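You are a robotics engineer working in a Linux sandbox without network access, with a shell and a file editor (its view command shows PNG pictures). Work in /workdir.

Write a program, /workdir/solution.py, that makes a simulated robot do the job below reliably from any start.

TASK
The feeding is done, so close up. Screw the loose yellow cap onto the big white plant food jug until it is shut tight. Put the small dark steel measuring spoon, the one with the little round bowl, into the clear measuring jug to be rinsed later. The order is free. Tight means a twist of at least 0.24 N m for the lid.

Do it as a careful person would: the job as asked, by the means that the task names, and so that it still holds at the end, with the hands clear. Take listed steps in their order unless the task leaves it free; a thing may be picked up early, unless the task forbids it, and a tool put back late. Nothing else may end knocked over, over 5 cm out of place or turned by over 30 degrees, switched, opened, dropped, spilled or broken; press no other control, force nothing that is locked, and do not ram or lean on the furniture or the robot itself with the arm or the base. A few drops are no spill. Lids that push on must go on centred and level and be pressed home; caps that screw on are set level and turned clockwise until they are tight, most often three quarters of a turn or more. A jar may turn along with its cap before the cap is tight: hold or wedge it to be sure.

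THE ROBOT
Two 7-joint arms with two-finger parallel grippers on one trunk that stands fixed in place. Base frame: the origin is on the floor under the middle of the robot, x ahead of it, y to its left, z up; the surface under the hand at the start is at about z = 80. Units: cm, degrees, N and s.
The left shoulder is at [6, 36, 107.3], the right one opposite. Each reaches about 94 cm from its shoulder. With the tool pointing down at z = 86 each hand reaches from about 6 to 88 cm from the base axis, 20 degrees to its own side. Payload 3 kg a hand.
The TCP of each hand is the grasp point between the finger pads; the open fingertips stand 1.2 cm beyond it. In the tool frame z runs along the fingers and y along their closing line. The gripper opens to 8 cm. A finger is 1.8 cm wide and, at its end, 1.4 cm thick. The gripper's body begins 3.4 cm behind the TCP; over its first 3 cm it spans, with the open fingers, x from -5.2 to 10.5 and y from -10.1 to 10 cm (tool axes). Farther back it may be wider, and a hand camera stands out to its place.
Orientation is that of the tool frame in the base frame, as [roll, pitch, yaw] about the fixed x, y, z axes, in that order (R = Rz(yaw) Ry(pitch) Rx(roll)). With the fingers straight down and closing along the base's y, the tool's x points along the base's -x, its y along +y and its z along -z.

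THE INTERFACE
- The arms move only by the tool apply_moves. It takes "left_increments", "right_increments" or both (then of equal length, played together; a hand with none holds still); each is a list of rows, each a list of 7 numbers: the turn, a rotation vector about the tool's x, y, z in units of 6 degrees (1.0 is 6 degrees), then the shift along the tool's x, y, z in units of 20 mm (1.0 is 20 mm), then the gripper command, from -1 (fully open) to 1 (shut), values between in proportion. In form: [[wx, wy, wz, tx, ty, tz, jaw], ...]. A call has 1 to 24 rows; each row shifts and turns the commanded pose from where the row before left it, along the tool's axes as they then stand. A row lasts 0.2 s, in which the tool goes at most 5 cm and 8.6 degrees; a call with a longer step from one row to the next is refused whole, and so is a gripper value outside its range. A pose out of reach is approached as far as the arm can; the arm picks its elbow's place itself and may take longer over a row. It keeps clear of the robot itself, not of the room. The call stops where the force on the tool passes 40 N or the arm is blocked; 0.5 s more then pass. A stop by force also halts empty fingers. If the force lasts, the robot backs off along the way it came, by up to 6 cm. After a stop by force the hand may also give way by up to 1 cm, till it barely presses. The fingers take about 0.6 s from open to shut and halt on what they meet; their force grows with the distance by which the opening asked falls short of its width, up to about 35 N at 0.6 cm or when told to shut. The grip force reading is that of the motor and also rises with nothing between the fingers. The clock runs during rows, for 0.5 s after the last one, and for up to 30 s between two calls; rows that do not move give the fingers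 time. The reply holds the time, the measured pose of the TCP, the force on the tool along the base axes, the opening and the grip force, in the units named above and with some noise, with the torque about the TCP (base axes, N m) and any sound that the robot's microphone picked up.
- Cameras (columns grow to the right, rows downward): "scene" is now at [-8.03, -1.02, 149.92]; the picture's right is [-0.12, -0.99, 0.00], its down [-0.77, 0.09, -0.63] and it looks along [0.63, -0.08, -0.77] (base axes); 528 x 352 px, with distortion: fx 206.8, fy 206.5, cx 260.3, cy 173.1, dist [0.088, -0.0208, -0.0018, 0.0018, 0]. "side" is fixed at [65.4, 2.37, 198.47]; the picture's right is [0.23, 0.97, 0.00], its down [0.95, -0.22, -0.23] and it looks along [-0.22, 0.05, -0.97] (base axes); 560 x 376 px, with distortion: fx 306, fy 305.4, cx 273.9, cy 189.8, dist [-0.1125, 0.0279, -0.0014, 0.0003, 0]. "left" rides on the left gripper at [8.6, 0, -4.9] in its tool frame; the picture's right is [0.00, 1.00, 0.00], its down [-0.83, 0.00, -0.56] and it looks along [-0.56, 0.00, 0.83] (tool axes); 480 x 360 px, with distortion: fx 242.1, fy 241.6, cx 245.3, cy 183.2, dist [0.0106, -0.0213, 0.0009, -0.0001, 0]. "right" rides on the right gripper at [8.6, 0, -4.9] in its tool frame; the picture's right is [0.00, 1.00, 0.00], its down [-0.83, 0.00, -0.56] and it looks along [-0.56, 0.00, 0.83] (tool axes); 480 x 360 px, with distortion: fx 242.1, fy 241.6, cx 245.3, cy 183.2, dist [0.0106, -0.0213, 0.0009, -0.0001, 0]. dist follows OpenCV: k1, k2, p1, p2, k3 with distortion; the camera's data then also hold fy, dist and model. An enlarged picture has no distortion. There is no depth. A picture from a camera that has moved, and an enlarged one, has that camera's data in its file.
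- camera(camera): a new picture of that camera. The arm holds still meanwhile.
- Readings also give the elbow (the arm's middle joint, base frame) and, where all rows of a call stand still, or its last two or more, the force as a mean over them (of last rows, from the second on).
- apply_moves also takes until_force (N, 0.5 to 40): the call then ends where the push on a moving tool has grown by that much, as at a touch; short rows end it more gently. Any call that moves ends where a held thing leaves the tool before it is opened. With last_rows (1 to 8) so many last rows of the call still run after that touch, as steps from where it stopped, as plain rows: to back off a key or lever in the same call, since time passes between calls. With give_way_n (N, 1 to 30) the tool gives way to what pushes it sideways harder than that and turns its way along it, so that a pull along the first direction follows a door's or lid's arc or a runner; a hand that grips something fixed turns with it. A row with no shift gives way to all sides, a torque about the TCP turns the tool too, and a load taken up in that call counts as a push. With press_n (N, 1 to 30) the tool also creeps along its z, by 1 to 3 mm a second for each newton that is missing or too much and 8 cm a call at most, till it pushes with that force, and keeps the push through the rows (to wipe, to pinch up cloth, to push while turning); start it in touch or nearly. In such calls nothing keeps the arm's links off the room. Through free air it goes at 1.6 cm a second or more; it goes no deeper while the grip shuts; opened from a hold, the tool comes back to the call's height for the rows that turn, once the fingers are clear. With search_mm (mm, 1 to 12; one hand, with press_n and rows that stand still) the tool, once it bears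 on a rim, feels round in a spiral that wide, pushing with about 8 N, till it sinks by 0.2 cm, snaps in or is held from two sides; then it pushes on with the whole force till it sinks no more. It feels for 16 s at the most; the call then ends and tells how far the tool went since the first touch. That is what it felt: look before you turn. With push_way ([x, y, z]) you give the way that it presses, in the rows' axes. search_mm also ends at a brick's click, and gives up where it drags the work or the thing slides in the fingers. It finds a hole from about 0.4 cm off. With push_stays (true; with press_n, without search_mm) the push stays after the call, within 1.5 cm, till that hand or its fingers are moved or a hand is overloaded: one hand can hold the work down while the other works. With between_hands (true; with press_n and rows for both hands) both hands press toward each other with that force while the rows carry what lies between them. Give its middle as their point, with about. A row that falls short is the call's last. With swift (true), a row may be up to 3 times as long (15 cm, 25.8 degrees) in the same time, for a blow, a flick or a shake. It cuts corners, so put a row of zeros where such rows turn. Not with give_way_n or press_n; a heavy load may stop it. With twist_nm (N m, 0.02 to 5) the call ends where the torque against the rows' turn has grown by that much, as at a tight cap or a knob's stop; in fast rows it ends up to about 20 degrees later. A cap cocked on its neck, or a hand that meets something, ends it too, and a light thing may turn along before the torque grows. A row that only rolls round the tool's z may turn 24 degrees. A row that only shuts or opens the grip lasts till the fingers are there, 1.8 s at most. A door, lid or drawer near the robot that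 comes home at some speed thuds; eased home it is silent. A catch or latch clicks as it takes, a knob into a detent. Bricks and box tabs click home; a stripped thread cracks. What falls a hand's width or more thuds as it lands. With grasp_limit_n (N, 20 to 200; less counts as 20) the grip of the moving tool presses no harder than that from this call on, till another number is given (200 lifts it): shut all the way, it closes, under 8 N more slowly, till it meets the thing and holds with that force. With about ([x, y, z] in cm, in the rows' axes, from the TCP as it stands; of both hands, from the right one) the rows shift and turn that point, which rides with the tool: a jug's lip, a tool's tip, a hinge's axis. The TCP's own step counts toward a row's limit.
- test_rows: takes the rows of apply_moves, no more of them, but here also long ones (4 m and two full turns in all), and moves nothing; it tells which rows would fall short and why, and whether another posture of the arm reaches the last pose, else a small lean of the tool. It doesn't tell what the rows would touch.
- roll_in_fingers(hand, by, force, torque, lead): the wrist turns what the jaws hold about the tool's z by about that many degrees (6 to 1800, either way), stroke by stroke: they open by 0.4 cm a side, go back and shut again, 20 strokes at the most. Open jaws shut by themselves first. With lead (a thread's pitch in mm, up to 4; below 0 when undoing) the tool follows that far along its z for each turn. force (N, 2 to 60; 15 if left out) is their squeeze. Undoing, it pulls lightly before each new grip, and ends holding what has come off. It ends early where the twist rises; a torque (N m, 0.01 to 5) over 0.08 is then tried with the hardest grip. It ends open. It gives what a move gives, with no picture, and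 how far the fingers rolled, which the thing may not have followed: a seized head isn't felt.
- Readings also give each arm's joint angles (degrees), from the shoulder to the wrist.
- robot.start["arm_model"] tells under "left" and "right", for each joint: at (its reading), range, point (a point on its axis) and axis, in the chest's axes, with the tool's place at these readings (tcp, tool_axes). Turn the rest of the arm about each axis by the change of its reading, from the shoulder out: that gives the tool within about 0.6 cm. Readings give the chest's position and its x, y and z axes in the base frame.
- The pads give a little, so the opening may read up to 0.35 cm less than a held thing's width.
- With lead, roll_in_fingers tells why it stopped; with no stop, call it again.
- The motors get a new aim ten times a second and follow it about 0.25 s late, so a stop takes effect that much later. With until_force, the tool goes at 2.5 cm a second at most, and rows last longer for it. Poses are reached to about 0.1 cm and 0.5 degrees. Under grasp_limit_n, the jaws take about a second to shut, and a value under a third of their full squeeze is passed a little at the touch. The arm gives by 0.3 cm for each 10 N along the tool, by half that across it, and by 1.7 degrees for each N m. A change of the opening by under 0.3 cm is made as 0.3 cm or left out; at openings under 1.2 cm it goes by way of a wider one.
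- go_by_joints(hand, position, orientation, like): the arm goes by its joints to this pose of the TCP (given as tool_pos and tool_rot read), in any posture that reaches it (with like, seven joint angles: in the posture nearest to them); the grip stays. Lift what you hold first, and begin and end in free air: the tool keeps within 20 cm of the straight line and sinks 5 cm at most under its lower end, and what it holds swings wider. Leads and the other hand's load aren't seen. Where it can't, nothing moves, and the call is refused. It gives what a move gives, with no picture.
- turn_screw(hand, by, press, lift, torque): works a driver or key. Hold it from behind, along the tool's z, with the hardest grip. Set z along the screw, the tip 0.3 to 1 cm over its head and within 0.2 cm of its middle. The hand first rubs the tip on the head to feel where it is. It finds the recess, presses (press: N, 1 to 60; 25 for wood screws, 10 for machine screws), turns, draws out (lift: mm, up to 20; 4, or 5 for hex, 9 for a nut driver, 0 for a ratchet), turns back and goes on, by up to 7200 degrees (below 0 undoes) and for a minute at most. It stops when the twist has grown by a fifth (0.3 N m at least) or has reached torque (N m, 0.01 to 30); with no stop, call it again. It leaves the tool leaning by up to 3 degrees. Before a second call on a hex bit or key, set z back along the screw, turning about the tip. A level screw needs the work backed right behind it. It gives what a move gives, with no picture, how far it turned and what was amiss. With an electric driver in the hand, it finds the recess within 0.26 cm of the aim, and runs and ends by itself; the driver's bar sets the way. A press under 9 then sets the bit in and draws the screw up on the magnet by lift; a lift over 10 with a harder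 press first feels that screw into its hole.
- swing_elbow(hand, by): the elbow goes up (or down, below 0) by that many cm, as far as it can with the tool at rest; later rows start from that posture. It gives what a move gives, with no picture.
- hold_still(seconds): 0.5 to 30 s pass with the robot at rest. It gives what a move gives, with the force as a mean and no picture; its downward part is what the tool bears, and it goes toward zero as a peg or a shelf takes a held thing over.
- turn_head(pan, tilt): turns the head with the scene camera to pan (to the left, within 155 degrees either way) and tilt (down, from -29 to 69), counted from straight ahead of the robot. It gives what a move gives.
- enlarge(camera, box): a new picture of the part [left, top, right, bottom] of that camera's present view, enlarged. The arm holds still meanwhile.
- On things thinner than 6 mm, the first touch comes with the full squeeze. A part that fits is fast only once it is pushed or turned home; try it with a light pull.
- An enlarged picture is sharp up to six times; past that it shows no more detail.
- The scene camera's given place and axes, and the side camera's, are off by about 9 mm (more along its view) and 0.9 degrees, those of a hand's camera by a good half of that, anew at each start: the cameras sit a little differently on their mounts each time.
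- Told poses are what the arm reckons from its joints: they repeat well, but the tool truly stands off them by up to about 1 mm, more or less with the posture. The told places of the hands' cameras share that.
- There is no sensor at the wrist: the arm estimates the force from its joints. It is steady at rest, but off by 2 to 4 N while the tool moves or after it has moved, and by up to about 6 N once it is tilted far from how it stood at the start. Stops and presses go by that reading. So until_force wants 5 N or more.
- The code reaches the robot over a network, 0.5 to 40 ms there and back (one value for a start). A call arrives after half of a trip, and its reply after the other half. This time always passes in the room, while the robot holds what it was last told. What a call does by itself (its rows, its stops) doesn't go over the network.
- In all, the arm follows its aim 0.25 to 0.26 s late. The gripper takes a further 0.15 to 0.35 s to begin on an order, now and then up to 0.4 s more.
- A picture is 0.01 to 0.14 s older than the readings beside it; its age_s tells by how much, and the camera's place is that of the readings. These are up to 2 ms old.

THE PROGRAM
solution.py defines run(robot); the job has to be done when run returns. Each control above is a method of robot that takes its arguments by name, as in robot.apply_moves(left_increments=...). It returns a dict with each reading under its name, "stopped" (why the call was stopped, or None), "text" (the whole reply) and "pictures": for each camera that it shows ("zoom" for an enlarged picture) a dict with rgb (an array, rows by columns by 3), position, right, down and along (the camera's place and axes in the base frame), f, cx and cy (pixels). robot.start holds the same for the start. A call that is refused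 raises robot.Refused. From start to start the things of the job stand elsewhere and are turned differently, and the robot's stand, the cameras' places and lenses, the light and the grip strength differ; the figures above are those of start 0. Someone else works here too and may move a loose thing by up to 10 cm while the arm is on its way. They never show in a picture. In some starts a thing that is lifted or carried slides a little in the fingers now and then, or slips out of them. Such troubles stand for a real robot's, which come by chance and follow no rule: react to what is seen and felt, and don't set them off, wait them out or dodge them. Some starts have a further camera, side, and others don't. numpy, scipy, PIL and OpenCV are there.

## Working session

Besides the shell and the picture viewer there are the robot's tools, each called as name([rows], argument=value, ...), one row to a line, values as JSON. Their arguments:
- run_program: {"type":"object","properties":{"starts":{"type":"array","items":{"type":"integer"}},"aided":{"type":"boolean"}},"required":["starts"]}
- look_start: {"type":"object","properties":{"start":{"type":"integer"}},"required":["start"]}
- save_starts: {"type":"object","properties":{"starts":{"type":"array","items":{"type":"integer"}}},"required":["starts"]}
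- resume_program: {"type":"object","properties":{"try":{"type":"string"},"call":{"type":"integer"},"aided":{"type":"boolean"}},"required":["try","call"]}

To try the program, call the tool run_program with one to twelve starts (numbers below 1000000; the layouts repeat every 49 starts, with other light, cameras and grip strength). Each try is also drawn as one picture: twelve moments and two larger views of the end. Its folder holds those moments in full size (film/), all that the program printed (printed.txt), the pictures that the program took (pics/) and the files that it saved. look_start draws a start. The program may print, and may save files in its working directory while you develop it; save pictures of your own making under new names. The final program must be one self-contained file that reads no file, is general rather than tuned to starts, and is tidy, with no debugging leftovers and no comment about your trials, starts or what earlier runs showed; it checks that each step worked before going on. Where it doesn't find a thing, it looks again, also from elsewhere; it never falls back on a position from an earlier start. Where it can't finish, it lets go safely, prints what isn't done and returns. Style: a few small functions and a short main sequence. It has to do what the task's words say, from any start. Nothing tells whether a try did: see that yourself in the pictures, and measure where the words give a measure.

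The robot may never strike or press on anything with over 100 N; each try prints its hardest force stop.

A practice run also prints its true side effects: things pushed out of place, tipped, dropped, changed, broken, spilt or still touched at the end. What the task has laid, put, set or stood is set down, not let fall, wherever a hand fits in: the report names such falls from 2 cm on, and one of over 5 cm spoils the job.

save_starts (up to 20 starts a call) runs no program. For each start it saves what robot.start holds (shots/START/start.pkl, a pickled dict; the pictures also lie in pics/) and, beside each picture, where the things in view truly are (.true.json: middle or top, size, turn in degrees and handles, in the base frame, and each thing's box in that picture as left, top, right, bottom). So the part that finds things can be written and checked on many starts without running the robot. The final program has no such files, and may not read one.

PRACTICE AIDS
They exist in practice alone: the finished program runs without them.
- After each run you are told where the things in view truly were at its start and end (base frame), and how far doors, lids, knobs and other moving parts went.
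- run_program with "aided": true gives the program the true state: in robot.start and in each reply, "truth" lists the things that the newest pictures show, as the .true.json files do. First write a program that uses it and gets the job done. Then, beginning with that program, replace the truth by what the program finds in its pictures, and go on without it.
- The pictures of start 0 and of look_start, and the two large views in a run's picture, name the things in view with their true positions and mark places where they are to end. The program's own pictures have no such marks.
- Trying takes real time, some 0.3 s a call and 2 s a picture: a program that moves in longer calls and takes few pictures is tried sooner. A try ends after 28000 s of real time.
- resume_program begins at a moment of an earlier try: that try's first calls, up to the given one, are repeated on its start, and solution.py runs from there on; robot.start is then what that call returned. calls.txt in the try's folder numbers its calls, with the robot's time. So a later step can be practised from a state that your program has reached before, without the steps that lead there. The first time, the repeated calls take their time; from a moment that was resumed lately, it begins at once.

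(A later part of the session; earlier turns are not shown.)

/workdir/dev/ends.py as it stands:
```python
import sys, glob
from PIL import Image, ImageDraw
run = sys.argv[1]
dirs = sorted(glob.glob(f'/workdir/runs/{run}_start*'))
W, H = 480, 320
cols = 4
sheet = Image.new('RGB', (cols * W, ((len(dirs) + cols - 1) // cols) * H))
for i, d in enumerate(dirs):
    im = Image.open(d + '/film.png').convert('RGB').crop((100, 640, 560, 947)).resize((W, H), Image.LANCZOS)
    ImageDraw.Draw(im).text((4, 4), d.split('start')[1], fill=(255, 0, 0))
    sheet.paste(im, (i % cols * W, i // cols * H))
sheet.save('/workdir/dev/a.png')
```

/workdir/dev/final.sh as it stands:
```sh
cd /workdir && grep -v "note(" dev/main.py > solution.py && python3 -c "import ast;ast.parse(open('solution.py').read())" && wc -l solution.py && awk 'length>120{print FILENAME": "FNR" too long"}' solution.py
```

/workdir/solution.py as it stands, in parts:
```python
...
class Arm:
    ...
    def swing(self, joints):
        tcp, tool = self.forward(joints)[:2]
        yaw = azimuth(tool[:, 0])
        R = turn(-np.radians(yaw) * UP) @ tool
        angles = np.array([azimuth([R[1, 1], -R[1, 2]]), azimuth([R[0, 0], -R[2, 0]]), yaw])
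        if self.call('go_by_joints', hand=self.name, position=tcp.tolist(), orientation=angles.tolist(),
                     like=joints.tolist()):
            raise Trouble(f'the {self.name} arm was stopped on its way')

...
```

```bash
cd /workdir; for s in 1052 1049 1047 1046 1044 1039; do echo == $s; grep -E "touch|roll |TROUBLE|seat|search|dark|heard" runs/057_start$s/notes.txt | cut -c1-215; done
```

```text
== 1052
24 apply_moves slide<touch t=41.7 left [72.41, 12.23, 83.25] [-179.7, 10.0, 154.9] w=4.0 F=[-0.6, -0.4, 1.1] T=[0.1, -0.14, 0.25]  
25 apply_moves slide<touch t=43.2 left [72.55, 12.24, 81.75] [179.6, 10.2, 154.8] w=4.0 F=[1.0, -0.2, 1.3] T=[0.16, 0.12, 0.36]  
26 apply_moves slide<touch t=44.9 left [72.52, 12.22, 81.36] [180.0, 10.0, 154.9] w=4.0 F=[-2.8, -0.5, -0.7] T=[0.15, -0.27, 0.32] stopped in row 6 (left hand): the force on the tool changed by as much as was asked;
    dark 0.17
57 apply_moves slide<touch t=100.4 right [39.89, 14.84, 82.58] [180.0, 0.2, -123.5] w=8.0 F=[0.2, -1.4, 3.2] T=[0.21, 0.0, 0.05]  
58 apply_moves slide<touch t=102.9 right [39.9, 14.68, 81.58] [180.0, 0.2, -123.5] w=8.0 F=[-0.8, -0.4, 1.6] T=[0.18, -0.09, -0.01]  
63 apply_moves slide<touch t=116.4 right [30.56, -7.49, 108.41] [-179.7, 0.2, -130.8] w=4.76 F=[-0.1, -0.2, 2.5] T=[0.04, -0.01, -0.01] stopped in row 11 (right hand): the force on the tool changed by as much as was
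    seat 1.61
    search 0.12 [-0.27 -0.3  -3.88]
74 apply_moves slide<touch t=143.5 right [30.52, -7.66, 107.84] [-179.7, 0.2, -130.8] w=7.95 F=[-1.0, 0.1, 2.7] T=[0.08, -0.08, 0.07]  
75 apply_moves slide<touch t=146.2 right [30.57, -7.69, 106.92] [180.0, -0.1, -131.1] w=7.95 F=[0.8, 1.1, 2.7] T=[0.0, 0.17, 0.04]  
    roll 256.00 the twist at the wrist rose to the torque asked for
== 1049
38 apply_moves slide<touch t=45.3 left [72.62, 12.13, 83.53] [-179.9, 10.1, 155.7] w=4.01 F=[0.6, -0.3, -0.3] T=[0.18, 0.01, 0.09]  
39 apply_moves slide<touch t=47.0 left [72.7, 12.08, 81.78] [-179.9, 10.1, 155.7] w=4.01 F=[0.6, 0.8, -1.4] T=[-0.02, 0.0, -0.04]  
40 apply_moves slide<touch t=48.8 left [72.7, 12.03, 81.47] [-179.9, 10.1, 155.7] w=4.01 F=[0.1, 0.5, 0.0] T=[0.07, -0.06, -0.02] stopped in row 6 (left hand): the force on the tool changed by as much as was asked; 
    dark 0.28
71 apply_moves slide<touch t=102.8 right [39.88, 15.02, 82.6] [179.5, 0.0, -123.5] w=8.0 F=[-0.6, -0.6, 0.6] T=[0.12, 0.0, 0.01]  
72 apply_moves slide<touch t=105.5 right [39.85, 15.0, 81.63] [180.0, -0.1, -123.5] w=8.0 F=[-1.1, -1.9, 0.6] T=[0.27, -0.2, -0.01]  
77 apply_moves slide<touch t=118.3 right [47.53, -11.89, 108.37] [-179.6, -0.2, -149.9] w=4.75 F=[0.2, -1.2, -0.9] T=[0.06, -0.09, 0.18] stopped in row 10 (right hand): the force on the tool changed by as much as wa
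    seat 1.57
    search 0.11 [-0.02 -0.11 -3.89]
88 apply_moves slide<touch t=144.4 right [47.41, -12.06, 107.81] [-180.0, 0.1, -150.0] w=8.0 F=[0.2, -1.0, 0.7] T=[0.03, 0.02, -0.04]  
89 apply_moves slide<touch t=147.1 right [47.41, -12.05, 106.84] [-180.0, 0.1, -150.0] w=8.0 F=[-0.1, -2.1, -0.8] T=[0.21, -0.02, -0.09]  
    roll 232.00 the twist at the wrist rose to the torque asked for
== 1047
25 apply_moves slide<touch t=42.9 left [72.2, -12.95, 83.47] [-180.0, 10.2, 154.9] w=3.99 F=[0.7, 0.3, -1.9] T=[-0.2, -0.03, -0.02]  
26 apply_moves slide<touch t=44.4 left [72.3, -12.89, 82.0] [-179.9, 10.2, 154.9] w=3.99 F=[-0.2, -0.4, -1.1] T=[-0.15, -0.27, -0.06]  
27 apply_moves slide<touch t=47.1 left [72.24, -12.91, 81.37] [179.8, 10.0, 155.2] w=3.99 F=[0.4, 1.4, 0.1] T=[-0.01, -0.16, -0.22] stopped in row 11 (left hand): the force on the tool changed by as much as was aske
    dark 0.49
64 apply_moves slide<touch t=110.5 left [39.78, -10.02, 82.58] [-179.9, 20.0, 96.2] w=8.01 F=[0.6, 1.6, -0.4] T=[-0.27, -0.02, -0.06]  
65 apply_moves slide<touch t=113.0 left [39.74, -10.17, 81.52] [179.6, 20.1, 95.9] w=8.01 F=[0.5, 0.8, -1.1] T=[-0.26, -0.22, 0.07]  
70 apply_moves slide<touch t=126.9 left [34.4, -21.33, 107.05] [-179.9, 20.4, 116.4] w=4.74 F=[0.3, 1.1, -0.9] T=[-0.36, -0.16, -0.12]  
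71 apply_moves slide<touch t=128.4 left [34.4, -21.28, 106.77] [-180.0, 20.2, 116.3] w=4.74 F=[1.1, 1.3, -0.4] T=[-0.32, -0.12, -0.18] stopped in row 5 (left hand): the force on the tool changed by as much as was as
    seat -0.03
82 apply_moves slide<touch t=153.9 right [34.48, -21.32, 107.78] [179.9, -0.1, -153.1] w=8.01 F=[-1.0, 1.2, -0.5] T=[-0.15, 0.02, 0.06]  
83 apply_moves slide<touch t=156.4 right [34.51, -21.32, 106.79] [179.9, 0.0, -153.1] w=8.01 F=[-0.6, 1.7, -0.7] T=[-0.11, 0.12, -0.03]  
    roll 256.00 the twist at the wrist rose to the torque asked for
== 1046
24 apply_moves slide<touch t=39.0 right [72.46, 2.15, 83.21] [180.0, 10.1, 155.8] w=4.0 F=[-0.7, -0.2, -0.2] T=[-0.17, 0.11, 0.04]  
25 apply_moves slide<touch t=40.6 right [72.58, 2.13, 81.7] [179.9, 10.1, 155.3] w=4.0 F=[0.3, -0.6, 1.6] T=[0.04, 0.21, 0.16]  
26 apply_moves slide<touch t=42.5 right [72.56, 2.15, 81.4] [180.0, 10.1, 155.3] w=4.0 F=[-0.7, -0.4, 2.5] T=[-0.02, 0.04, 0.17] stopped in row 7 (right hand): the force on the tool changed by as much as was asked; 
    dark 0.32
58 apply_moves slide<touch t=101.2 right [39.9, 4.91, 82.5] [179.8, -0.1, -129.6] w=7.99 F=[0.6, -1.1, 1.0] T=[0.18, 0.13, 0.21]  
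59 apply_moves slide<touch t=103.8 right [39.93, 4.89, 81.63] [179.8, -0.1, -129.6] w=7.99 F=[-1.5, -0.4, 1.5] T=[-0.08, -0.02, 0.21]  
64 apply_moves slide<touch t=119.2 right [44.51, -22.83, 107.14] [-179.8, 0.0, -161.1] w=4.75 F=[-0.4, 0.8, -1.3] T=[0.0, 0.04, 0.07]  
65 apply_moves slide<touch t=120.5 right [44.49, -22.73, 106.9] [-179.8, -0.1, -161.1] w=4.75 F=[0.3, 0.2, -0.8] T=[0.03, 0.12, 0.0] stopped in row 4 (right hand): the force on the tool changed by as much as was ask
    seat 0.10
75 apply_moves slide<touch t=142.8 right [44.64, -22.84, 107.85] [-179.9, 0.2, -161.1] w=7.99 F=[0.5, 0.0, 1.5] T=[0.0, 0.18, 0.19]  
76 apply_moves slide<touch t=145.5 right [44.63, -22.85, 106.74] [-179.9, 0.2, -161.1] w=7.99 F=[-0.6, -1.1, 0.9] T=[-0.04, 0.11, 0.17]  
    roll 255.00 the twist at the wrist rose to the torque asked for
== 1044
24 apply_moves slide<touch t=36.7 left [77.56, 12.15, 88.39] [179.9, 10.2, 155.3] w=4.0 F=[-1.8, -0.1, -1.3] T=[0.1, -0.11, 0.13] stopped in row 9 (left hand): the force on the tool changed by as much as was asked; 
25 apply_moves slide<touch t=41.6 left [77.56, 12.13, 81.91] [-179.9, 9.7, 154.8] w=4.0 F=[1.7, -0.9, 0.2] T=[0.13, 0.28, 0.02]  
26 apply_moves slide<touch t=44.2 left [77.63, 12.13, 81.34] [179.9, 10.2, 154.8] w=4.0 F=[1.9, -1.8, -0.3] T=[0.24, 0.21, 0.03] stopped in row 10 (left hand): the force on the tool changed by as much as was asked; 
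    dark 0.15
57 apply_moves slide<touch t=99.9 right [45.12, 15.07, 82.53] [179.9, 0.0, -127.2] w=8.01 F=[0.7, 0.7, 0.5] T=[-0.08, 0.16, 0.05]  
58 apply_moves slide<touch t=102.5 right [45.13, 15.09, 81.62] [179.9, 0.0, -127.7] w=8.01 F=[1.3, 1.1, 2.3] T=[-0.06, 0.27, 0.02]  
63 apply_moves slide<touch t=117.1 right [51.9, -5.87, 108.4] [179.7, 0.2, -146.8] w=4.76 F=[0.8, 0.1, 1.6] T=[0.15, 0.13, 0.18] stopped in row 11 (right hand): the force on the tool changed by as much as was asked;
    seat 1.60
    search 0.06 [ 0.   -0.08 -3.94]
74 apply_moves slide<touch t=144.6 right [51.9, -6.02, 107.76] [-179.9, -0.1, -147.1] w=7.96 F=[0.2, 0.7, 2.2] T=[0.0, 0.12, 0.11]  
75 apply_moves slide<touch t=147.2 right [51.94, -6.06, 106.78] [-179.9, -0.1, -147.1] w=7.96 F=[-0.1, 0.7, 0.7] T=[-0.01, 0.04, 0.12]  
    roll 221.00 the twist at the wrist rose to the torque asked for
== 1039
24 apply_moves slide<touch t=38.2 left [72.39, 7.13, 83.3] [180.0, 9.9, 155.5] w=4.0 F=[0.9, -1.2, 2.0] T=[0.01, 0.01, -0.17]  
25 apply_moves slide<touch t=39.7 left [72.48, 7.11, 81.78] [180.0, 10.0, 155.5] w=4.0 F=[1.0, -0.1, 1.7] T=[-0.01, 0.05, -0.2]  
26 apply_moves slide<touch t=42.0 left [72.4, 7.13, 81.35] [180.0, 9.9, 155.5] w=4.0 F=[0.4, -0.1, 0.8] T=[-0.13, 0.0, -0.21] stopped in row 9 (left hand): the force on the tool changed by as much as was asked; the 
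    dark 0.30
56 apply_moves slide<touch t=94.9 left [39.84, 9.96, 82.6] [-179.8, 0.2, 142.3] w=8.0 F=[-0.1, -0.7, 1.4] T=[0.08, -0.08, -0.25]  
57 apply_moves slide<touch t=97.6 left [39.85, 10.02, 81.62] [179.9, -0.1, 142.3] w=8.0 F=[-0.5, -1.2, 0.8] T=[0.01, -0.15, -0.17]  
62 apply_moves slide<touch t=111.6 left [42.04, -8.74, 107.16] [179.9, 0.1, 129.0] w=4.62 F=[0.4, -1.1, 1.2] T=[0.2, 0.07, -0.21] stopped in row 13 (left hand): the force on the tool changed by as much as was asked;
    seat 0.36
73 apply_moves slide<touch t=138.5 right [42.0, -9.08, 107.76] [179.9, 0.0, -143.1] w=8.0 F=[0.4, 1.5, -0.3] T=[0.0, -0.03, 0.37]  
74 apply_moves slide<touch t=141.0 right [42.03, -8.96, 106.75] [-179.7, -0.3, -143.1] w=8.0 F=[-0.4, -0.6, -0.8] T=[-0.08, 0.15, 0.16]  
    roll 232.00 the twist at the wrist rose to the torque asked for
```

```bash
cd /workdir; for s in 1049 1047; do echo == $s; grep -E "find|camera|enlarge" runs/057_start$s/notes.txt | cut -c1-160; done
```

```text
== 1049
4 camera head_view<lookouts<guesses<locate<put_spoon_in_beaker
5 enlarge head_view<lookouts<guesses<locate<put_spoon_in_beaker
    find jug [ 46.42 -11.48  80.  ] 0.38
7 camera view<hand_views<locate<put_spoon_in_beaker<attempt
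    find neck [ 47.37 -12.07   0.  ] 0.54
10 camera head_view<lookouts<guesses<locate<put_spoon_in_beaker
11 enlarge head_view<lookouts<guesses<locate<put_spoon_in_beaker
    find beaker [ 59.5   29.49 270.  ] 0.23
13 camera head_view<lookouts<guesses<locate<put_spoon_in_beaker
14 enlarge head_view<lookouts<guesses<locate<put_spoon_in_beaker
    find beaker [ 59.03  29.59 274.  ] 0.25
16 camera head_view<lookouts<guesses<locate<put_spoon_in_beaker
17 enlarge head_view<lookouts<guesses<locate<put_spoon_in_beaker
    find beaker [ 41.96 -37.52 118.  ] 0.18
19 camera head_view<lookouts<guesses<locate<put_spoon_in_beaker
20 enlarge head_view<lookouts<guesses<locate<put_spoon_in_beaker
    find beaker [ 58.8   29.73 278.  ] 0.23
22 camera head_view<lookouts<guesses<locate<put_spoon_in_beaker
23 enlarge head_view<lookouts<guesses<locate<put_spoon_in_beaker
    find beaker [ 74.09 -17.68 142.  ] 0.15
25 camera view<hand_views<lookouts<guesses<locate
    find beaker [ 57.14  28.63 274.  ] 0.28
27 camera view<hand_views<locate<put_spoon_in_beaker<attempt
    find beaker [ 57.14  28.06 272.  ] 0.45
30 camera head_view<lookouts<guesses<locate<pick_up_spoon
31 enlarge head_view<lookouts<guesses<locate<pick_up_spoon
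    find spoon [ 82.08   9.87 -24.5 ] 0.46
33 camera view<hand_views<locate<pick_up_spoon<put_spoon_in_beaker
    find spoon [ 79.65   9.18 -24.38] 0.51
36 camera view<approach<pick_up_spoon<put_spoon_in_beaker<attempt
    find spoon [ 80.17   8.68 -24.38] 0.43
45 camera view<approach<put_spoon_in_beaker<attempt<achieve
    find beaker [ 57.37  27.98 268.  ] 0.31
52 camera view<hand_views<locate<spoon_is_in_beaker<attempt
    find beaker [ 57.09  28.11 272.  ] 0.42
55 camera view<hand_views<locate<cap_is_on_jug<close_jug
    find neck [ 47.4  -12.09   0.  ] 0.57
57 camera view<hand_views<cap_is_on_jug<close_jug<attempt
    find neck [ 47.69 -11.86   0.  ] 0.58
    find jug [ 47.55 -11.98  80.  ] 0
60 camera head_view<lookouts<guesses<locate<pick_up_cap
61 enlarge head_view<lookouts<guesses<locate<pick_up_cap
    find cap [40.74 16.14  0.  ] 0.62
63 camera view<hand_views<locate<pick_up_cap<close_jug
    find cap [39.87 15.26  0.  ] 0.44
65 camera view<hand_views<cap_is_upside_down<pick_up_cap<close_jug
66 enlarge view<hand_views<cap_is_upside_down<pick_up_cap<close_jug
    find cap [40.15 15.42  0.  ] 0.58
70 camera view<approach<grip_cap<pick_up_cap<close_jug
    find cap [39.9  14.97  0.  ] 0.56
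83 camera view<hand_views<locate<cap_is_on_jug<close_jug
    find lid [ 47.41 -12.19   0.  ] 0.52
85 camera view<hand_views<cap_is_on_jug<close_jug<attempt
    find lid [ 47.41 -12.     0.  ] 0.54
    find jug [ 47.41 -12.1   80.  ] 0
    find lid [ 47.41 -12.     0.  ] 0.54
95 camera view<hand_views<locate<cap_is_on_jug<jug_is_shut
    find lid [ 47.37 -12.15   0.  ] 0.55
97 camera view<hand_views<cap_is_on_jug<jug_is_shut<attempt
    find lid [ 47.67 -11.87   0.  ] 0.53
    find jug [ 47.52 -12.01  80.  ] 0
    find lid [ 47.67 -11.87   0.  ] 0.53
== 1047
4 camera head_view<lookouts<guesses<locate<put_spoon_in_beaker
5 enlarge head_view<lookouts<guesses<locate<put_spoon_in_beaker
    find jug [ 36.58 -21.8    0.  ] 0.41
7 camera view<hand_views<locate<put_spoon_in_beaker<attempt
    find neck [ 34.44 -21.37   0.  ] 0.59
10 camera head_view<lookouts<guesses<locate<put_spoon_in_beaker
11 enlarge head_view<lookouts<guesses<locate<put_spoon_in_beaker
    find beaker [ 60.61   2.63 278.  ] 0.29
13 camera view<hand_views<locate<put_spoon_in_beaker<attempt
    find beaker [ 56.96   3.07 274.  ] 0.34
16 camera head_view<lookouts<guesses<locate<pick_up_spoon
17 enlarge head_view<lookouts<guesses<locate<pick_up_spoon
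    find spoon [ 85.1  -16.85 -22.88] 0.49
19 camera view<hand_views<locate<pick_up_spoon<put_spoon_in_beaker
    find spoon [ 79.14 -16.4  -25.12] 0.50
23 camera view<approach<pick_up_spoon<put_spoon_in_beaker<attempt
    find spoon [ 79.67 -16.23 -24.75] 0.42
32 camera view<approach<put_spoon_in_beaker<attempt<achieve
    find beaker [ 57.2    2.79 268.  ] 0.36
39 camera view<hand_views<locate<spoon_is_in_beaker<attempt
    find beaker [ 56.84   3.13 274.  ] 0.36
42 camera view<hand_views<locate<cap_is_on_jug<close_jug
    find neck [ 34.31 -21.38   0.  ] 0.57
44 camera view<hand_views<cap_is_on_jug<close_jug<attempt
    find neck [ 34.65 -21.34   0.  ] 0.60
    find jug [ 34.48 -21.36   0.  ] 0
47 camera head_view<lookouts<guesses<locate<pick_up_cap
48 enlarge head_view<lookouts<guesses<locate<pick_up_cap
    find cap [ 42.57 -10.56   0.  ] 0.63
50 camera view<hand_views<locate<pick_up_cap<close_jug
    find cap [ 39.75 -10.4    0.  ] 0.58
52 camera view<hand_views<cap_is_upside_down<pick_up_cap<close_jug
53 enlarge view<hand_views<cap_is_upside_down<pick_up_cap<close_jug
    find cap [37.85 -9.6   0.  ] 0.00
55 camera view<hand_views<cap_is_upside_down<pick_up_cap<close_jug
56 enlarge view<hand_views<cap_is_upside_down<pick_up_cap<close_jug
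    find cap [39.33 -9.51  0.  ] 0.00
58 camera view<hand_views<cap_is_upside_down<pick_up_cap<close_jug
59 enlarge view<hand_views<cap_is_upside_down<pick_up_cap<close_jug
    find cap [ 39.76 -10.12   0.  ] 0.58
63 camera view<approach<grip_cap<pick_up_cap<close_jug
    find cap [ 39.76 -10.13   0.  ] 0.39
77 camera view<hand_views<locate<cap_is_on_jug<close_jug
    find lid [ 34.32 -21.42   0.  ] 0.57
79 camera view<hand_views<cap_is_on_jug<close_jug<attempt
    find lid [ 34.69 -21.29   0.  ] 0.52
    find jug [ 34.51 -21.35   0.  ] 0
    find lid [ 34.69 -21.29   0.  ] 0.52
89 camera view<hand_views<locate<cap_is_on_jug<jug_is_shut
    find lid [ 34.27 -21.39   0.  ] 0.55
91 camera view<hand_views<cap_is_on_jug<jug_is_shut<attempt
    find lid [ 34.64 -21.3    0.  ] 0.58
    find jug [ 34.45 -21.35   0.  ] 0
    find lid [ 34.64 -21.3    0.  ] 0.58
```

```bash
cd /workdir; cp dev/main.py dev/main_v8.py; sh dev/final.sh; md5sum solution.py; grep -nE "note|truth|open\(|pickle|TODO|start[0-9 ]" solution.py; python3 -m pyflakes solution.py 2>/dev/null
```

```text
864 solution.py
4ee32f47bceefc8df65e8d92214ef23c  solution.py
532:        crossing = np.linspace(arm.read('joint angles') if start is None else start, path[-1], 16)
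538:        start = arm.posture()
```

run_program(starts=[1057,1058,1059,1060,1061,1062,1063,1064,1065,1066,1067,1068])

```text
start 1057: the program ran to its end; ended at 188 s after 84 calls; force stops 0; side effects: none; picture: runs/058_start1057/film.png
truly, at the start (base frame, cm): plant food jug middle [45.5, -10.0, 93.4], turned 22.0 degrees; measuring spoon middle [76.0, 5.6, 80.4], turned -25.0 degrees; measuring jug middle [57.1, 21.5, 87.3], turned -90.0 degrees; grow bag rim middle [37.9, 58.6, 99.3]
truly, at the end (base frame, cm): plant food jug middle [45.4, -10.0, 93.4], turned 18.0 degrees; measuring spoon middle [56.6, 24.7, 85.1], turned -65.0 degrees; measuring jug middle [57.1, 21.5, 87.3], turned -90.0 degrees; grow bag rim middle [37.9, 58.6, 99.3]

start 1058: the program ran to its end; ended at 194 s after 85 calls; force stops 0; side effects: none; picture: runs/058_start1058/film.png
truly, at the start (base frame, cm): plant food jug middle [42.2, -10.2, 93.4], turned 58.0 degrees; measuring spoon middle [81.0, 0.6, 80.4], turned -25.0 degrees; measuring jug middle [62.1, 16.5, 87.3], turned -90.0 degrees
truly, at the end (base frame, cm): plant food jug middle [42.2, -10.2, 93.4], turned 56.0 degrees; measuring spoon middle [62.3, 19.8, 84.8], turned -81.0 degrees; measuring jug middle [62.1, 16.6, 87.3], turned -90.0 degrees; grow bag rim middle [42.9, 53.6, 99.3]

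start 1059: the program ran to its end; ended at 177 s after 84 calls; force stops 0; side effects: none; picture: runs/058_start1059/film.png
truly, at the start (base frame, cm): plant food jug middle [31.5, -24.6, 93.4], turned -33.0 degrees; measuring spoon middle [76.0, 5.6, 80.4], turned -25.0 degrees; measuring jug middle [57.1, 21.5, 87.3], turned -90.0 degrees; sack top middle [95.4, -24.5, 113.2]
truly, at the end (base frame, cm): plant food jug middle [31.5, -24.6, 93.4], turned -34.0 degrees; measuring spoon middle [56.7, 24.6, 85.0], turned -65.0 degrees; measuring jug middle [57.1, 21.5, 87.3], turned -90.0 degrees; grow bag rim middle [37.9, 58.6, 99.3]; lid middle [31.5, -24.6, 106.1], turned -26.0 degrees

start 1060: the program ran to its end; ended at 189 s after 84 calls; force stops 0; side effects: none; picture: runs/058_start1060/film.png
truly, at the start (base frame, cm): plant food jug middle [48.7, -26.0, 93.4], turned 75.0 degrees; measuring spoon middle [76.0, 5.6, 80.4], turned -25.0 degrees; measuring jug middle [57.1, 21.5, 87.3], turned -90.0 degrees
truly, at the end (base frame, cm): plant food jug middle [48.7, -26.0, 93.4], turned 72.0 degrees; measuring spoon middle [56.6, 24.8, 85.1], turned -65.0 degrees; measuring jug middle [57.1, 21.6, 87.3], turned -90.0 degrees; grow bag rim middle [37.9, 58.6, 99.3]; lid middle [48.7, -26.0, 106.1], turned -39.0 degrees

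start 1061: the program ran to its end; ended at 191 s after 85 calls; force stops 0; side effects: none; picture: runs/058_start1061/film.png
truly, at the start (base frame, cm): plant food jug middle [33.7, -20.0, 93.4], turned 112.0 degrees; measuring spoon middle [76.0, 0.6, 80.4], turned -25.0 degrees; measuring jug middle [57.1, 16.5, 87.3], turned -90.0 degrees
truly, at the end (base frame, cm): plant food jug middle [33.7, -20.0, 93.4], turned 110.0 degrees; measuring spoon middle [56.5, 19.6, 85.1], turned -65.0 degrees; measuring jug middle [57.1, 16.5, 87.3], turned -90.0 degrees; grow bag rim middle [37.9, 53.6, 99.3]; lid middle [33.7, -20.0, 106.1], turned -15.0 degrees

start 1062: the program ran to its end; ended at 182 s after 84 calls; force stops 0; side effects: none; picture: runs/058_start1062/film.png
truly, at the start (base frame, cm): plant food jug middle [26.9, -17.6, 93.4], turned -130.0 degrees; measuring spoon middle [76.0, 5.6, 80.4], turned -25.0 degrees; measuring jug middle [57.1, 21.5, 87.3], turned -90.0 degrees
truly, at the end (base frame, cm): plant food jug middle [26.9, -17.6, 93.4], turned -131.0 degrees; measuring spoon middle [56.6, 24.6, 85.0], turned -65.0 degrees; measuring jug middle [57.1, 21.5, 87.3], turned -90.0 degrees; grow bag rim middle [37.9, 58.6, 99.3]; lid middle [26.9, -17.6, 106.1], turned -9.0 degrees

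start 1063: the program ran to its end; ended at 188 s after 84 calls; force stops 0; side effects: none; picture: runs/058_start1063/film.png
truly, at the start (base frame, cm): plant food jug middle [34.0, -1.4, 93.4], turned -155.0 degrees; measuring spoon middle [76.0, 10.6, 80.4], turned -25.0 degrees; measuring jug middle [57.1, 26.5, 87.3], turned -90.0 degrees; grow bag rim middle [37.9, 63.6, 99.3]
truly, at the end (base frame, cm): plant food jug middle [34.0, -1.4, 93.4], turned -160.0 degrees; measuring spoon middle [56.5, 29.7, 85.1], turned -66.0 degrees; measuring jug middle [57.1, 26.6, 87.3], turned -90.0 degrees; grow bag rim middle [37.9, 63.6, 99.3]

start 1064: the program ran to its end; ended at 191 s after 85 calls; force stops 0; side effects: none; picture: runs/058_start1064/film.png
truly, at the start (base frame, cm): plant food jug middle [48.2, -12.9, 93.4], turned -74.0 degrees; measuring spoon middle [81.0, 0.6, 80.4], turned -25.0 degrees; measuring jug middle [62.1, 16.5, 87.3], turned -90.0 degrees; pouch top middle [81.9, -15.7, 92.7]
truly, at the end (base frame, cm): plant food jug middle [48.2, -12.9, 93.4], turned -77.0 degrees; measuring spoon middle [62.2, 19.8, 84.8], turned -84.0 degrees; measuring jug middle [62.1, 16.6, 87.3], turned -90.0 degrees; grow bag rim middle [42.9, 53.6, 99.3]

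start 1065: the program ran to its end; ended at 294 s after 138 calls; force stops 0; side effects: none; picture: runs/058_start1065/film.png
truly, at the start (base frame, cm): plant food jug middle [22.9, -1.4, 93.4], turned -85.0 degrees; measuring spoon middle [76.0, 5.6, 80.4], turned -25.0 degrees; measuring jug middle [57.1, 21.5, 87.3], turned -90.0 degrees; sack top middle [95.4, -24.5, 113.2]; grow bag rim middle [37.9, 58.6, 99.3]; pouch top middle [76.9, -10.8, 92.7]
truly, at the end (base frame, cm): plant food jug middle [22.9, -1.4, 93.4], turned -87.0 degrees; measuring spoon middle [57.2, 25.3, 85.1], turned -78.0 degrees; measuring jug middle [57.1, 21.6, 87.3], turned -90.0 degrees; grow bag rim middle [37.9, 58.6, 99.3]
put_spoon_in_beaker: the thing slipped out of the fingers
put_spoon_in_beaker: the thing slipped out of the fingers

start 1066: the program ran to its end; ended at 186 s after 84 calls; force stops 0; side effects: none; picture: runs/058_start1066/film.png
truly, at the start (base frame, cm): plant food jug middle [54.1, -17.9, 93.4], turned 113.0 degrees; measuring spoon middle [81.0, 5.6, 80.4], turned -25.0 degrees; measuring jug middle [62.1, 21.5, 87.3], turned -90.0 degrees; sack top middle [100.4, -24.5, 113.2]
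truly, at the end (base frame, cm): plant food jug middle [54.1, -18.0, 93.4], turned 111.0 degrees; measuring spoon middle [62.2, 24.9, 84.9], turned -82.0 degrees; measuring jug middle [62.1, 21.6, 87.3], turned -90.0 degrees; grow bag rim middle [42.9, 58.6, 99.3]

start 1067: the program ran to its end; ended at 248 s after 113 calls; force stops 0; side effects: none; picture: runs/058_start1067/film.png
truly, at the start (base frame, cm): plant food jug middle [33.2, -14.6, 93.4], turned 100.0 degrees; measuring spoon middle [76.0, 10.6, 80.4], turned -25.0 degrees; measuring jug middle [57.1, 26.5, 87.3], turned -90.0 degrees
truly, at the end (base frame, cm): plant food jug middle [33.1, -14.6, 93.4], turned 98.0 degrees; measuring spoon middle [56.4, 29.6, 85.0], turned -68.0 degrees; measuring jug middle [57.1, 26.6, 87.3], turned -90.0 degrees; grow bag rim middle [37.9, 63.6, 99.3]
close_jug: the thing slipped out of the fingers

start 1068: the program ran to its end; ended at 190 s after 85 calls; force stops 0; side effects: none; picture: runs/058_start1068/film.png
truly, at the start (base frame, cm): plant food jug middle [37.1, -20.2, 93.4], turned -45.0 degrees; measuring spoon middle [76.0, 0.6, 80.4], turned -25.0 degrees; measuring jug middle [57.1, 16.5, 87.3], turned -90.0 degrees; pouch top middle [76.9, -15.7, 92.7]
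truly, at the end (base frame, cm): plant food jug middle [37.1, -20.2, 93.4], turned -46.0 degrees; measuring spoon middle [56.6, 19.7, 85.1], turned -65.0 degrees; measuring jug middle [57.1, 16.6, 87.3], turned -90.0 degrees; grow bag rim middle [37.9, 53.6, 99.3]; lid middle [37.1, -20.2, 106.1], turned -19.0 degrees
```

```bash
cd /workdir; python3 dev/ends.py 058; cat runs/058_*/printed.txt; grep -c roll_in runs/058_*/calls.txt
```

```text
put_spoon_in_beaker: the thing slipped out of the fingers
put_spoon_in_beaker: the thing slipped out of the fingers
close_jug: the thing slipped out of the fingers
runs/058_start1057/calls.txt:1
runs/058_start1058/calls.txt:1
runs/058_start1059/calls.txt:1
runs/058_start1060/calls.txt:1
runs/058_start1061/calls.txt:1
runs/058_start1062/calls.txt:1
runs/058_start1063/calls.txt:1
runs/058_start1064/calls.txt:1
runs/058_start1065/calls.txt:1
runs/058_start1066/calls.txt:1
runs/058_start1067/calls.txt:1
runs/058_start1068/calls.txt:1
```

View /workdir/dev/a.png

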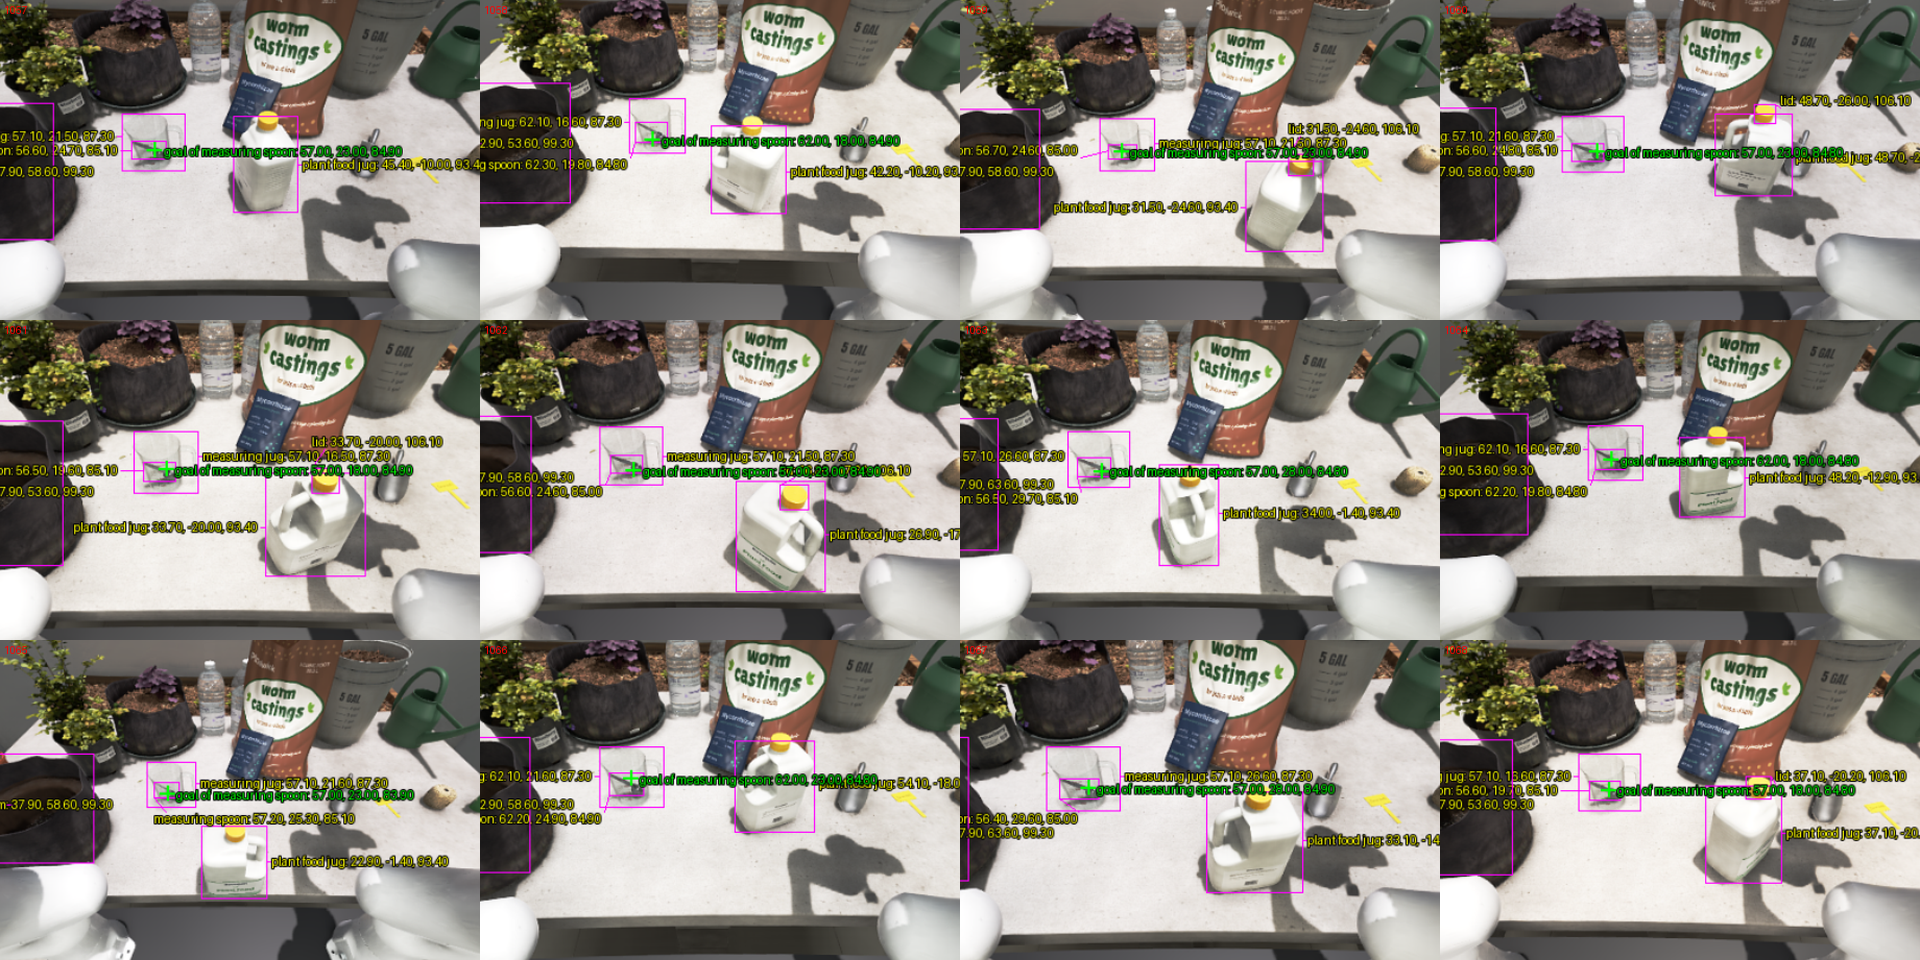

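run_program(starts=[1069,1070,1071,1072,1073,1074,1075,1076,1077,1078,1079,1080])

```text
start 1069: the program ran to its end; ended at 190 s after 84 calls; force stops 0; side effects: none; picture: runs/059_start1069/film.png
truly, at the start (base frame, cm): plant food jug middle [46.9, -4.5, 93.4], turned 72.0 degrees; measuring spoon middle [76.0, 5.6, 80.4], turned -25.0 degrees; measuring jug middle [57.1, 21.5, 87.3], turned -90.0 degrees; grow bag rim middle [37.9, 58.6, 99.3]
truly, at the end (base frame, cm): plant food jug middle [46.9, -4.5, 93.4], turned 69.0 degrees; measuring spoon middle [57.1, 23.8, 84.4], turned -70.0 degrees; measuring jug middle [57.1, 21.5, 87.3], turned -90.0 degrees; grow bag rim middle [37.9, 58.6, 99.3]

start 1070: the program ran to its end; ended at 194 s after 87 calls; force stops 0; side effects: none; picture: runs/059_start1070/film.png
truly, at the start (base frame, cm): plant food jug middle [28.7, -19.7, 93.4], turned 123.0 degrees; measuring spoon middle [76.0, -4.4, 80.4], turned -25.0 degrees; measuring jug middle [57.1, 11.5, 87.3], turned -90.0 degrees
truly, at the end (base frame, cm): plant food jug middle [28.7, -19.7, 93.4], turned 121.0 degrees; measuring spoon middle [56.6, 14.6, 85.0], turned -65.0 degrees; measuring jug middle [57.1, 11.6, 87.3], turned -90.0 degrees; grow bag rim middle [37.9, 48.6, 99.3]; lid middle [28.7, -19.7, 106.1], turned -18.0 degrees

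start 1071: the program ran to its end; ended at 193 s after 84 calls; force stops 0; side effects: none; picture: runs/059_start1071/film.png
truly, at the start (base frame, cm): plant food jug middle [55.4, -20.1, 93.4], turned -83.0 degrees; measuring spoon middle [86.0, 5.6, 80.4], turned -25.0 degrees; measuring jug middle [67.1, 21.5, 87.3], turned -90.0 degrees
truly, at the end (base frame, cm): plant food jug middle [55.4, -20.1, 93.4], turned -86.0 degrees; measuring spoon middle [67.1, 25.0, 85.0], turned -88.0 degrees; measuring jug middle [67.1, 21.5, 87.3], turned -90.0 degrees; grow bag rim middle [47.9, 58.6, 99.3]

start 1072: the program ran to its end; ended at 186 s after 84 calls; force stops 0; side effects: none; picture: runs/059_start1072/film.png
truly, at the start (base frame, cm): plant food jug middle [53.6, -6.7, 93.4], turned 86.0 degrees; measuring spoon middle [81.0, 10.6, 80.4], turned -25.0 degrees; measuring jug middle [62.1, 26.5, 87.3], turned -90.0 degrees
truly, at the end (base frame, cm): plant food jug middle [53.6, -6.7, 93.4], turned 86.0 degrees; measuring spoon middle [62.4, 29.9, 84.9], turned -79.0 degrees; measuring jug middle [62.1, 26.6, 87.3], turned -90.0 degrees; grow bag rim middle [42.9, 63.6, 99.3]

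start 1073: the program ran to its end; ended at 190 s after 84 calls; force stops 0; side effects: none; picture: runs/059_start1073/film.png
truly, at the start (base frame, cm): plant food jug middle [41.5, -11.9, 93.4], turned -42.0 degrees; measuring spoon middle [76.0, 5.6, 80.4], turned -25.0 degrees; measuring jug middle [57.1, 21.5, 87.3], turned -90.0 degrees; pouch top middle [76.9, -10.8, 92.7]; sack top middle [95.4, -24.5, 113.2]
truly, at the end (base frame, cm): plant food jug middle [41.5, -11.9, 93.4], turned -43.0 degrees; measuring spoon middle [56.6, 24.5, 85.0], turned -67.0 degrees; measuring jug middle [57.1, 21.5, 87.3], turned -90.0 degrees; grow bag rim middle [37.9, 58.6, 99.3]

start 1074: the program ran to its end; ended at 192 s after 85 calls; force stops 0; side effects: none; picture: runs/059_start1074/film.png
truly, at the start (base frame, cm): plant food jug middle [43.0, -23.4, 93.4], turned 97.0 degrees; measuring spoon middle [76.0, 0.6, 80.4], turned -25.0 degrees; measuring jug middle [57.1, 16.5, 87.3], turned -90.0 degrees; sack top middle [95.4, -29.5, 113.2]
truly, at the end (base frame, cm): plant food jug middle [43.0, -23.4, 93.4], turned 96.0 degrees; measuring spoon middle [56.5, 19.7, 85.1], turned -65.0 degrees; measuring jug middle [57.1, 16.6, 87.3], turned -90.0 degrees; grow bag rim middle [37.9, 53.6, 99.3]; lid middle [43.0, -23.4, 106.1], turned -27.0 degrees

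start 1075: the program ran to its end; ended at 242 s after 99 calls; force stops 0; side effects: none; picture: runs/059_start1075/film.png
truly, at the start (base frame, cm): plant food jug middle [49.2, -16.8, 93.4], turned -9.0 degrees; measuring spoon middle [81.0, -9.4, 80.4], turned -25.0 degrees; measuring jug middle [62.1, 6.5, 87.3], turned -90.0 degrees
truly, at the end (base frame, cm): plant food jug middle [49.2, -16.8, 93.4], turned -14.0 degrees; measuring spoon middle [62.7, 9.2, 84.2], turned -82.0 degrees; measuring jug middle [62.1, 6.7, 87.3], turned -92.0 degrees; grow bag rim middle [42.9, 43.6, 99.3]

start 1076: the program ran to its end; ended at 187 s after 84 calls; force stops 0; side effects: none; picture: runs/059_start1076/film.png
truly, at the start (base frame, cm): plant food jug middle [49.5, -14.2, 93.4], turned 68.0 degrees; measuring spoon middle [81.0, 10.6, 80.4], turned -25.0 degrees; measuring jug middle [62.1, 26.5, 87.3], turned -90.0 degrees
truly, at the end (base frame, cm): plant food jug middle [49.5, -14.2, 93.4], turned 68.0 degrees; measuring spoon middle [61.5, 29.8, 85.2], turned -70.0 degrees; measuring jug middle [62.1, 26.6, 87.3], turned -90.0 degrees; grow bag rim middle [42.9, 63.6, 99.3]

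start 1077: the program ran to its end; ended at 196 s after 99 calls; force stops 0; side effects: none; picture: runs/059_start1077/film.png
truly, at the start (base frame, cm): plant food jug middle [56.8, -23.5, 93.4], turned -93.0 degrees; measuring spoon middle [81.0, -19.4, 80.4], turned -25.0 degrees; measuring jug middle [62.1, -3.5, 87.3], turned -90.0 degrees
truly, at the end (base frame, cm): plant food jug middle [56.8, -23.6, 93.4], turned -95.0 degrees; measuring spoon middle [63.2, -2.3, 84.8], turned 159.0 degrees; measuring jug middle [62.1, -3.4, 87.3], turned -90.0 degrees; grow bag rim middle [42.9, 33.6, 99.3]; lid middle [56.8, -23.6, 106.1], turned 6.0 degrees

start 1078: the program ran to its end; ended at 227 s after 105 calls; force stops 0; side effects: none; picture: runs/059_start1078/film.png
truly, at the start (base frame, cm): plant food jug middle [34.2, 1.6, 93.4], turned -97.0 degrees; measuring spoon middle [81.0, 10.6, 80.4], turned -25.0 degrees; measuring jug middle [62.1, 26.5, 87.3], turned -90.0 degrees
truly, at the end (base frame, cm): plant food jug middle [34.2, 1.6, 93.4], turned -100.0 degrees; measuring spoon middle [61.4, 29.8, 85.2], turned -70.0 degrees; measuring jug middle [62.1, 26.6, 87.3], turned -90.0 degrees; grow bag rim middle [42.9, 63.6, 99.3]
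put_spoon_in_beaker: the thing slipped out of the fingers

start 1079: the program ran to its end; ended at 287 s after 139 calls; force stops 0; side effects: none; picture: runs/059_start1079/film.png
truly, at the start (base frame, cm): plant food jug middle [30.1, -25.0, 93.4], turned -112.0 degrees; measuring spoon middle [76.0, 0.6, 80.4], turned -25.0 degrees; measuring jug middle [57.1, 16.5, 87.3], turned -90.0 degrees
truly, at the end (base frame, cm): plant food jug middle [30.1, -25.0, 93.4], turned -112.0 degrees; measuring spoon middle [57.0, 18.9, 84.5], turned -65.0 degrees; measuring jug middle [57.1, 16.5, 87.3], turned -90.0 degrees; grow bag rim middle [37.9, 53.6, 99.3]; lid middle [30.1, -25.0, 106.1], turned -20.0 degrees
put_spoon_in_beaker: the thing slipped out of the fingers
put_spoon_in_beaker: the thing slipped out of the fingers

start 1080: the program ran to its end; ended at 188 s after 84 calls; force stops 0; side effects: none; picture: runs/059_start1080/film.png
truly, at the start (base frame, cm): plant food jug middle [51.3, -26.7, 93.4], turned 113.0 degrees; measuring spoon middle [81.0, 5.6, 80.4], turned -25.0 degrees; measuring jug middle [62.1, 21.5, 87.3], turned -90.0 degrees; sack top middle [100.4, -24.5, 113.2]; pouch top middle [81.9, -10.8, 92.7]
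truly, at the end (base frame, cm): plant food jug middle [51.3, -26.7, 93.4], turned 112.0 degrees; measuring spoon middle [62.3, 24.9, 84.8], turned -82.0 degrees; measuring jug middle [62.1, 21.6, 87.3], turned -90.0 degrees; grow bag rim middle [42.9, 58.6, 99.3]; lid middle [51.3, -26.7, 106.1], turned -33.0 degrees
```

```bash
cd /workdir; python3 dev/ends.py 059; cat runs/059_*/printed.txt; grep -c roll_in runs/059_*/calls.txt; md5sum solution.py runs/059_start1080/solution.py; cat runs/059_start1075/calls.txt | tr '\n' ';' | sed 's/apply_moves/am/g; s/go_by_joints/go/g'
```

```text
put_spoon_in_beaker: the thing slipped out of the fingers
put_spoon_in_beaker: the thing slipped out of the fingers
put_spoon_in_beaker: the thing slipped out of the fingers
runs/059_start1069/calls.txt:1
runs/059_start1070/calls.txt:1
runs/059_start1071/calls.txt:1
runs/059_start1072/calls.txt:1
runs/059_start1073/calls.txt:1
runs/059_start1074/calls.txt:1
runs/059_start1075/calls.txt:1
runs/059_start1076/calls.txt:1
runs/059_start1077/calls.txt:1
runs/059_start1078/calls.txt:1
runs/059_start1079/calls.txt:1
runs/059_start1080/calls.txt:1
4ee32f47bceefc8df65e8d92214ef23c  solution.py
4ee32f47bceefc8df65e8d92214ef23c  runs/059_start1080/solution.py
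1 4.5 s go;2 6.2 s go;3 7.4 s turn_head;4 7.4 s camera;5 7.5 s enlarge;6 10.6 s go;7 10.6 s camera;8 12.8 s go;9 13.8 s turn_head;10 13.9 s camera;11 13.9 s enlarge;12 17.3 s go;13 17.4 s camera;14 20.1 s go;15 21.2 s turn_head;16 21.2 s camera;17 21.2 s enlarge;18 24.0 s go;19 24.0 s camera;20 26.6 s go;21 33.3 s am;22 33.3 s camera;23 34.8 s am;24 40.1 s am;25 41.7 s am;26 44.1 s am;27 44.9 s am;28 46.2 s am;29 48.7 s am;30 51.0 s go;31 51.1 s camera;32 54.3 s am;33 55.6 s am;34 57.4 s am;35 59.1 s am;36 60.2 s am;37 63.4 s go;38 65.5 s go;39 65.5 s camera;40 67.8 s go;41 70.6 s go;42 70.6 s camera;43 76.5 s go;44 76.5 s camera;45 81.0 s go;46 82.1 s turn_head;47 82.1 s camera;48 82.1 s enlarge;49 84.8 s go;50 84.8 s camera;51 93.2 s go;52 100.4 s am;53 100.4 s camera;54 105.0 s am;55 107.8 s am;56 109.6 s am;57 113.0 s am;58 114.3 s am;59 116.0 s am;60 117.4 s am;61 119.1 s am;62 123.9 s go;63 127.0 s go;64 127.0 s camera;65 130.3 s go;66 130.3 s camera;67 130.3 s enlarge;68 133.3 s go;69 140.8 s am;70 140.8 s camera;71 145.6 s am;72 148.1 s am;73 150.1 s am;74 153.7 s am;75 156.4 s go;76 159.8 s am;77 162.5 s am;78 168.9 s am;79 170.0 s am;80 171.8 s am;81 173.1 s am;82 175.9 s go;83 178.7 s go;84 178.7 s camera;85 184.5 s go;86 184.6 s camera;87 189.6 s go;88 193.0 s am;89 195.5 s am;90 198.3 s am;91 226.7 s roll_in_fingers;92 227.9 s am;93 229.6 s am;94 230.5 s am;95 232.3 s go;96 232.4 s camera;97 237.4 s go;98 237.4 s camera;99 241.9 s go;
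```

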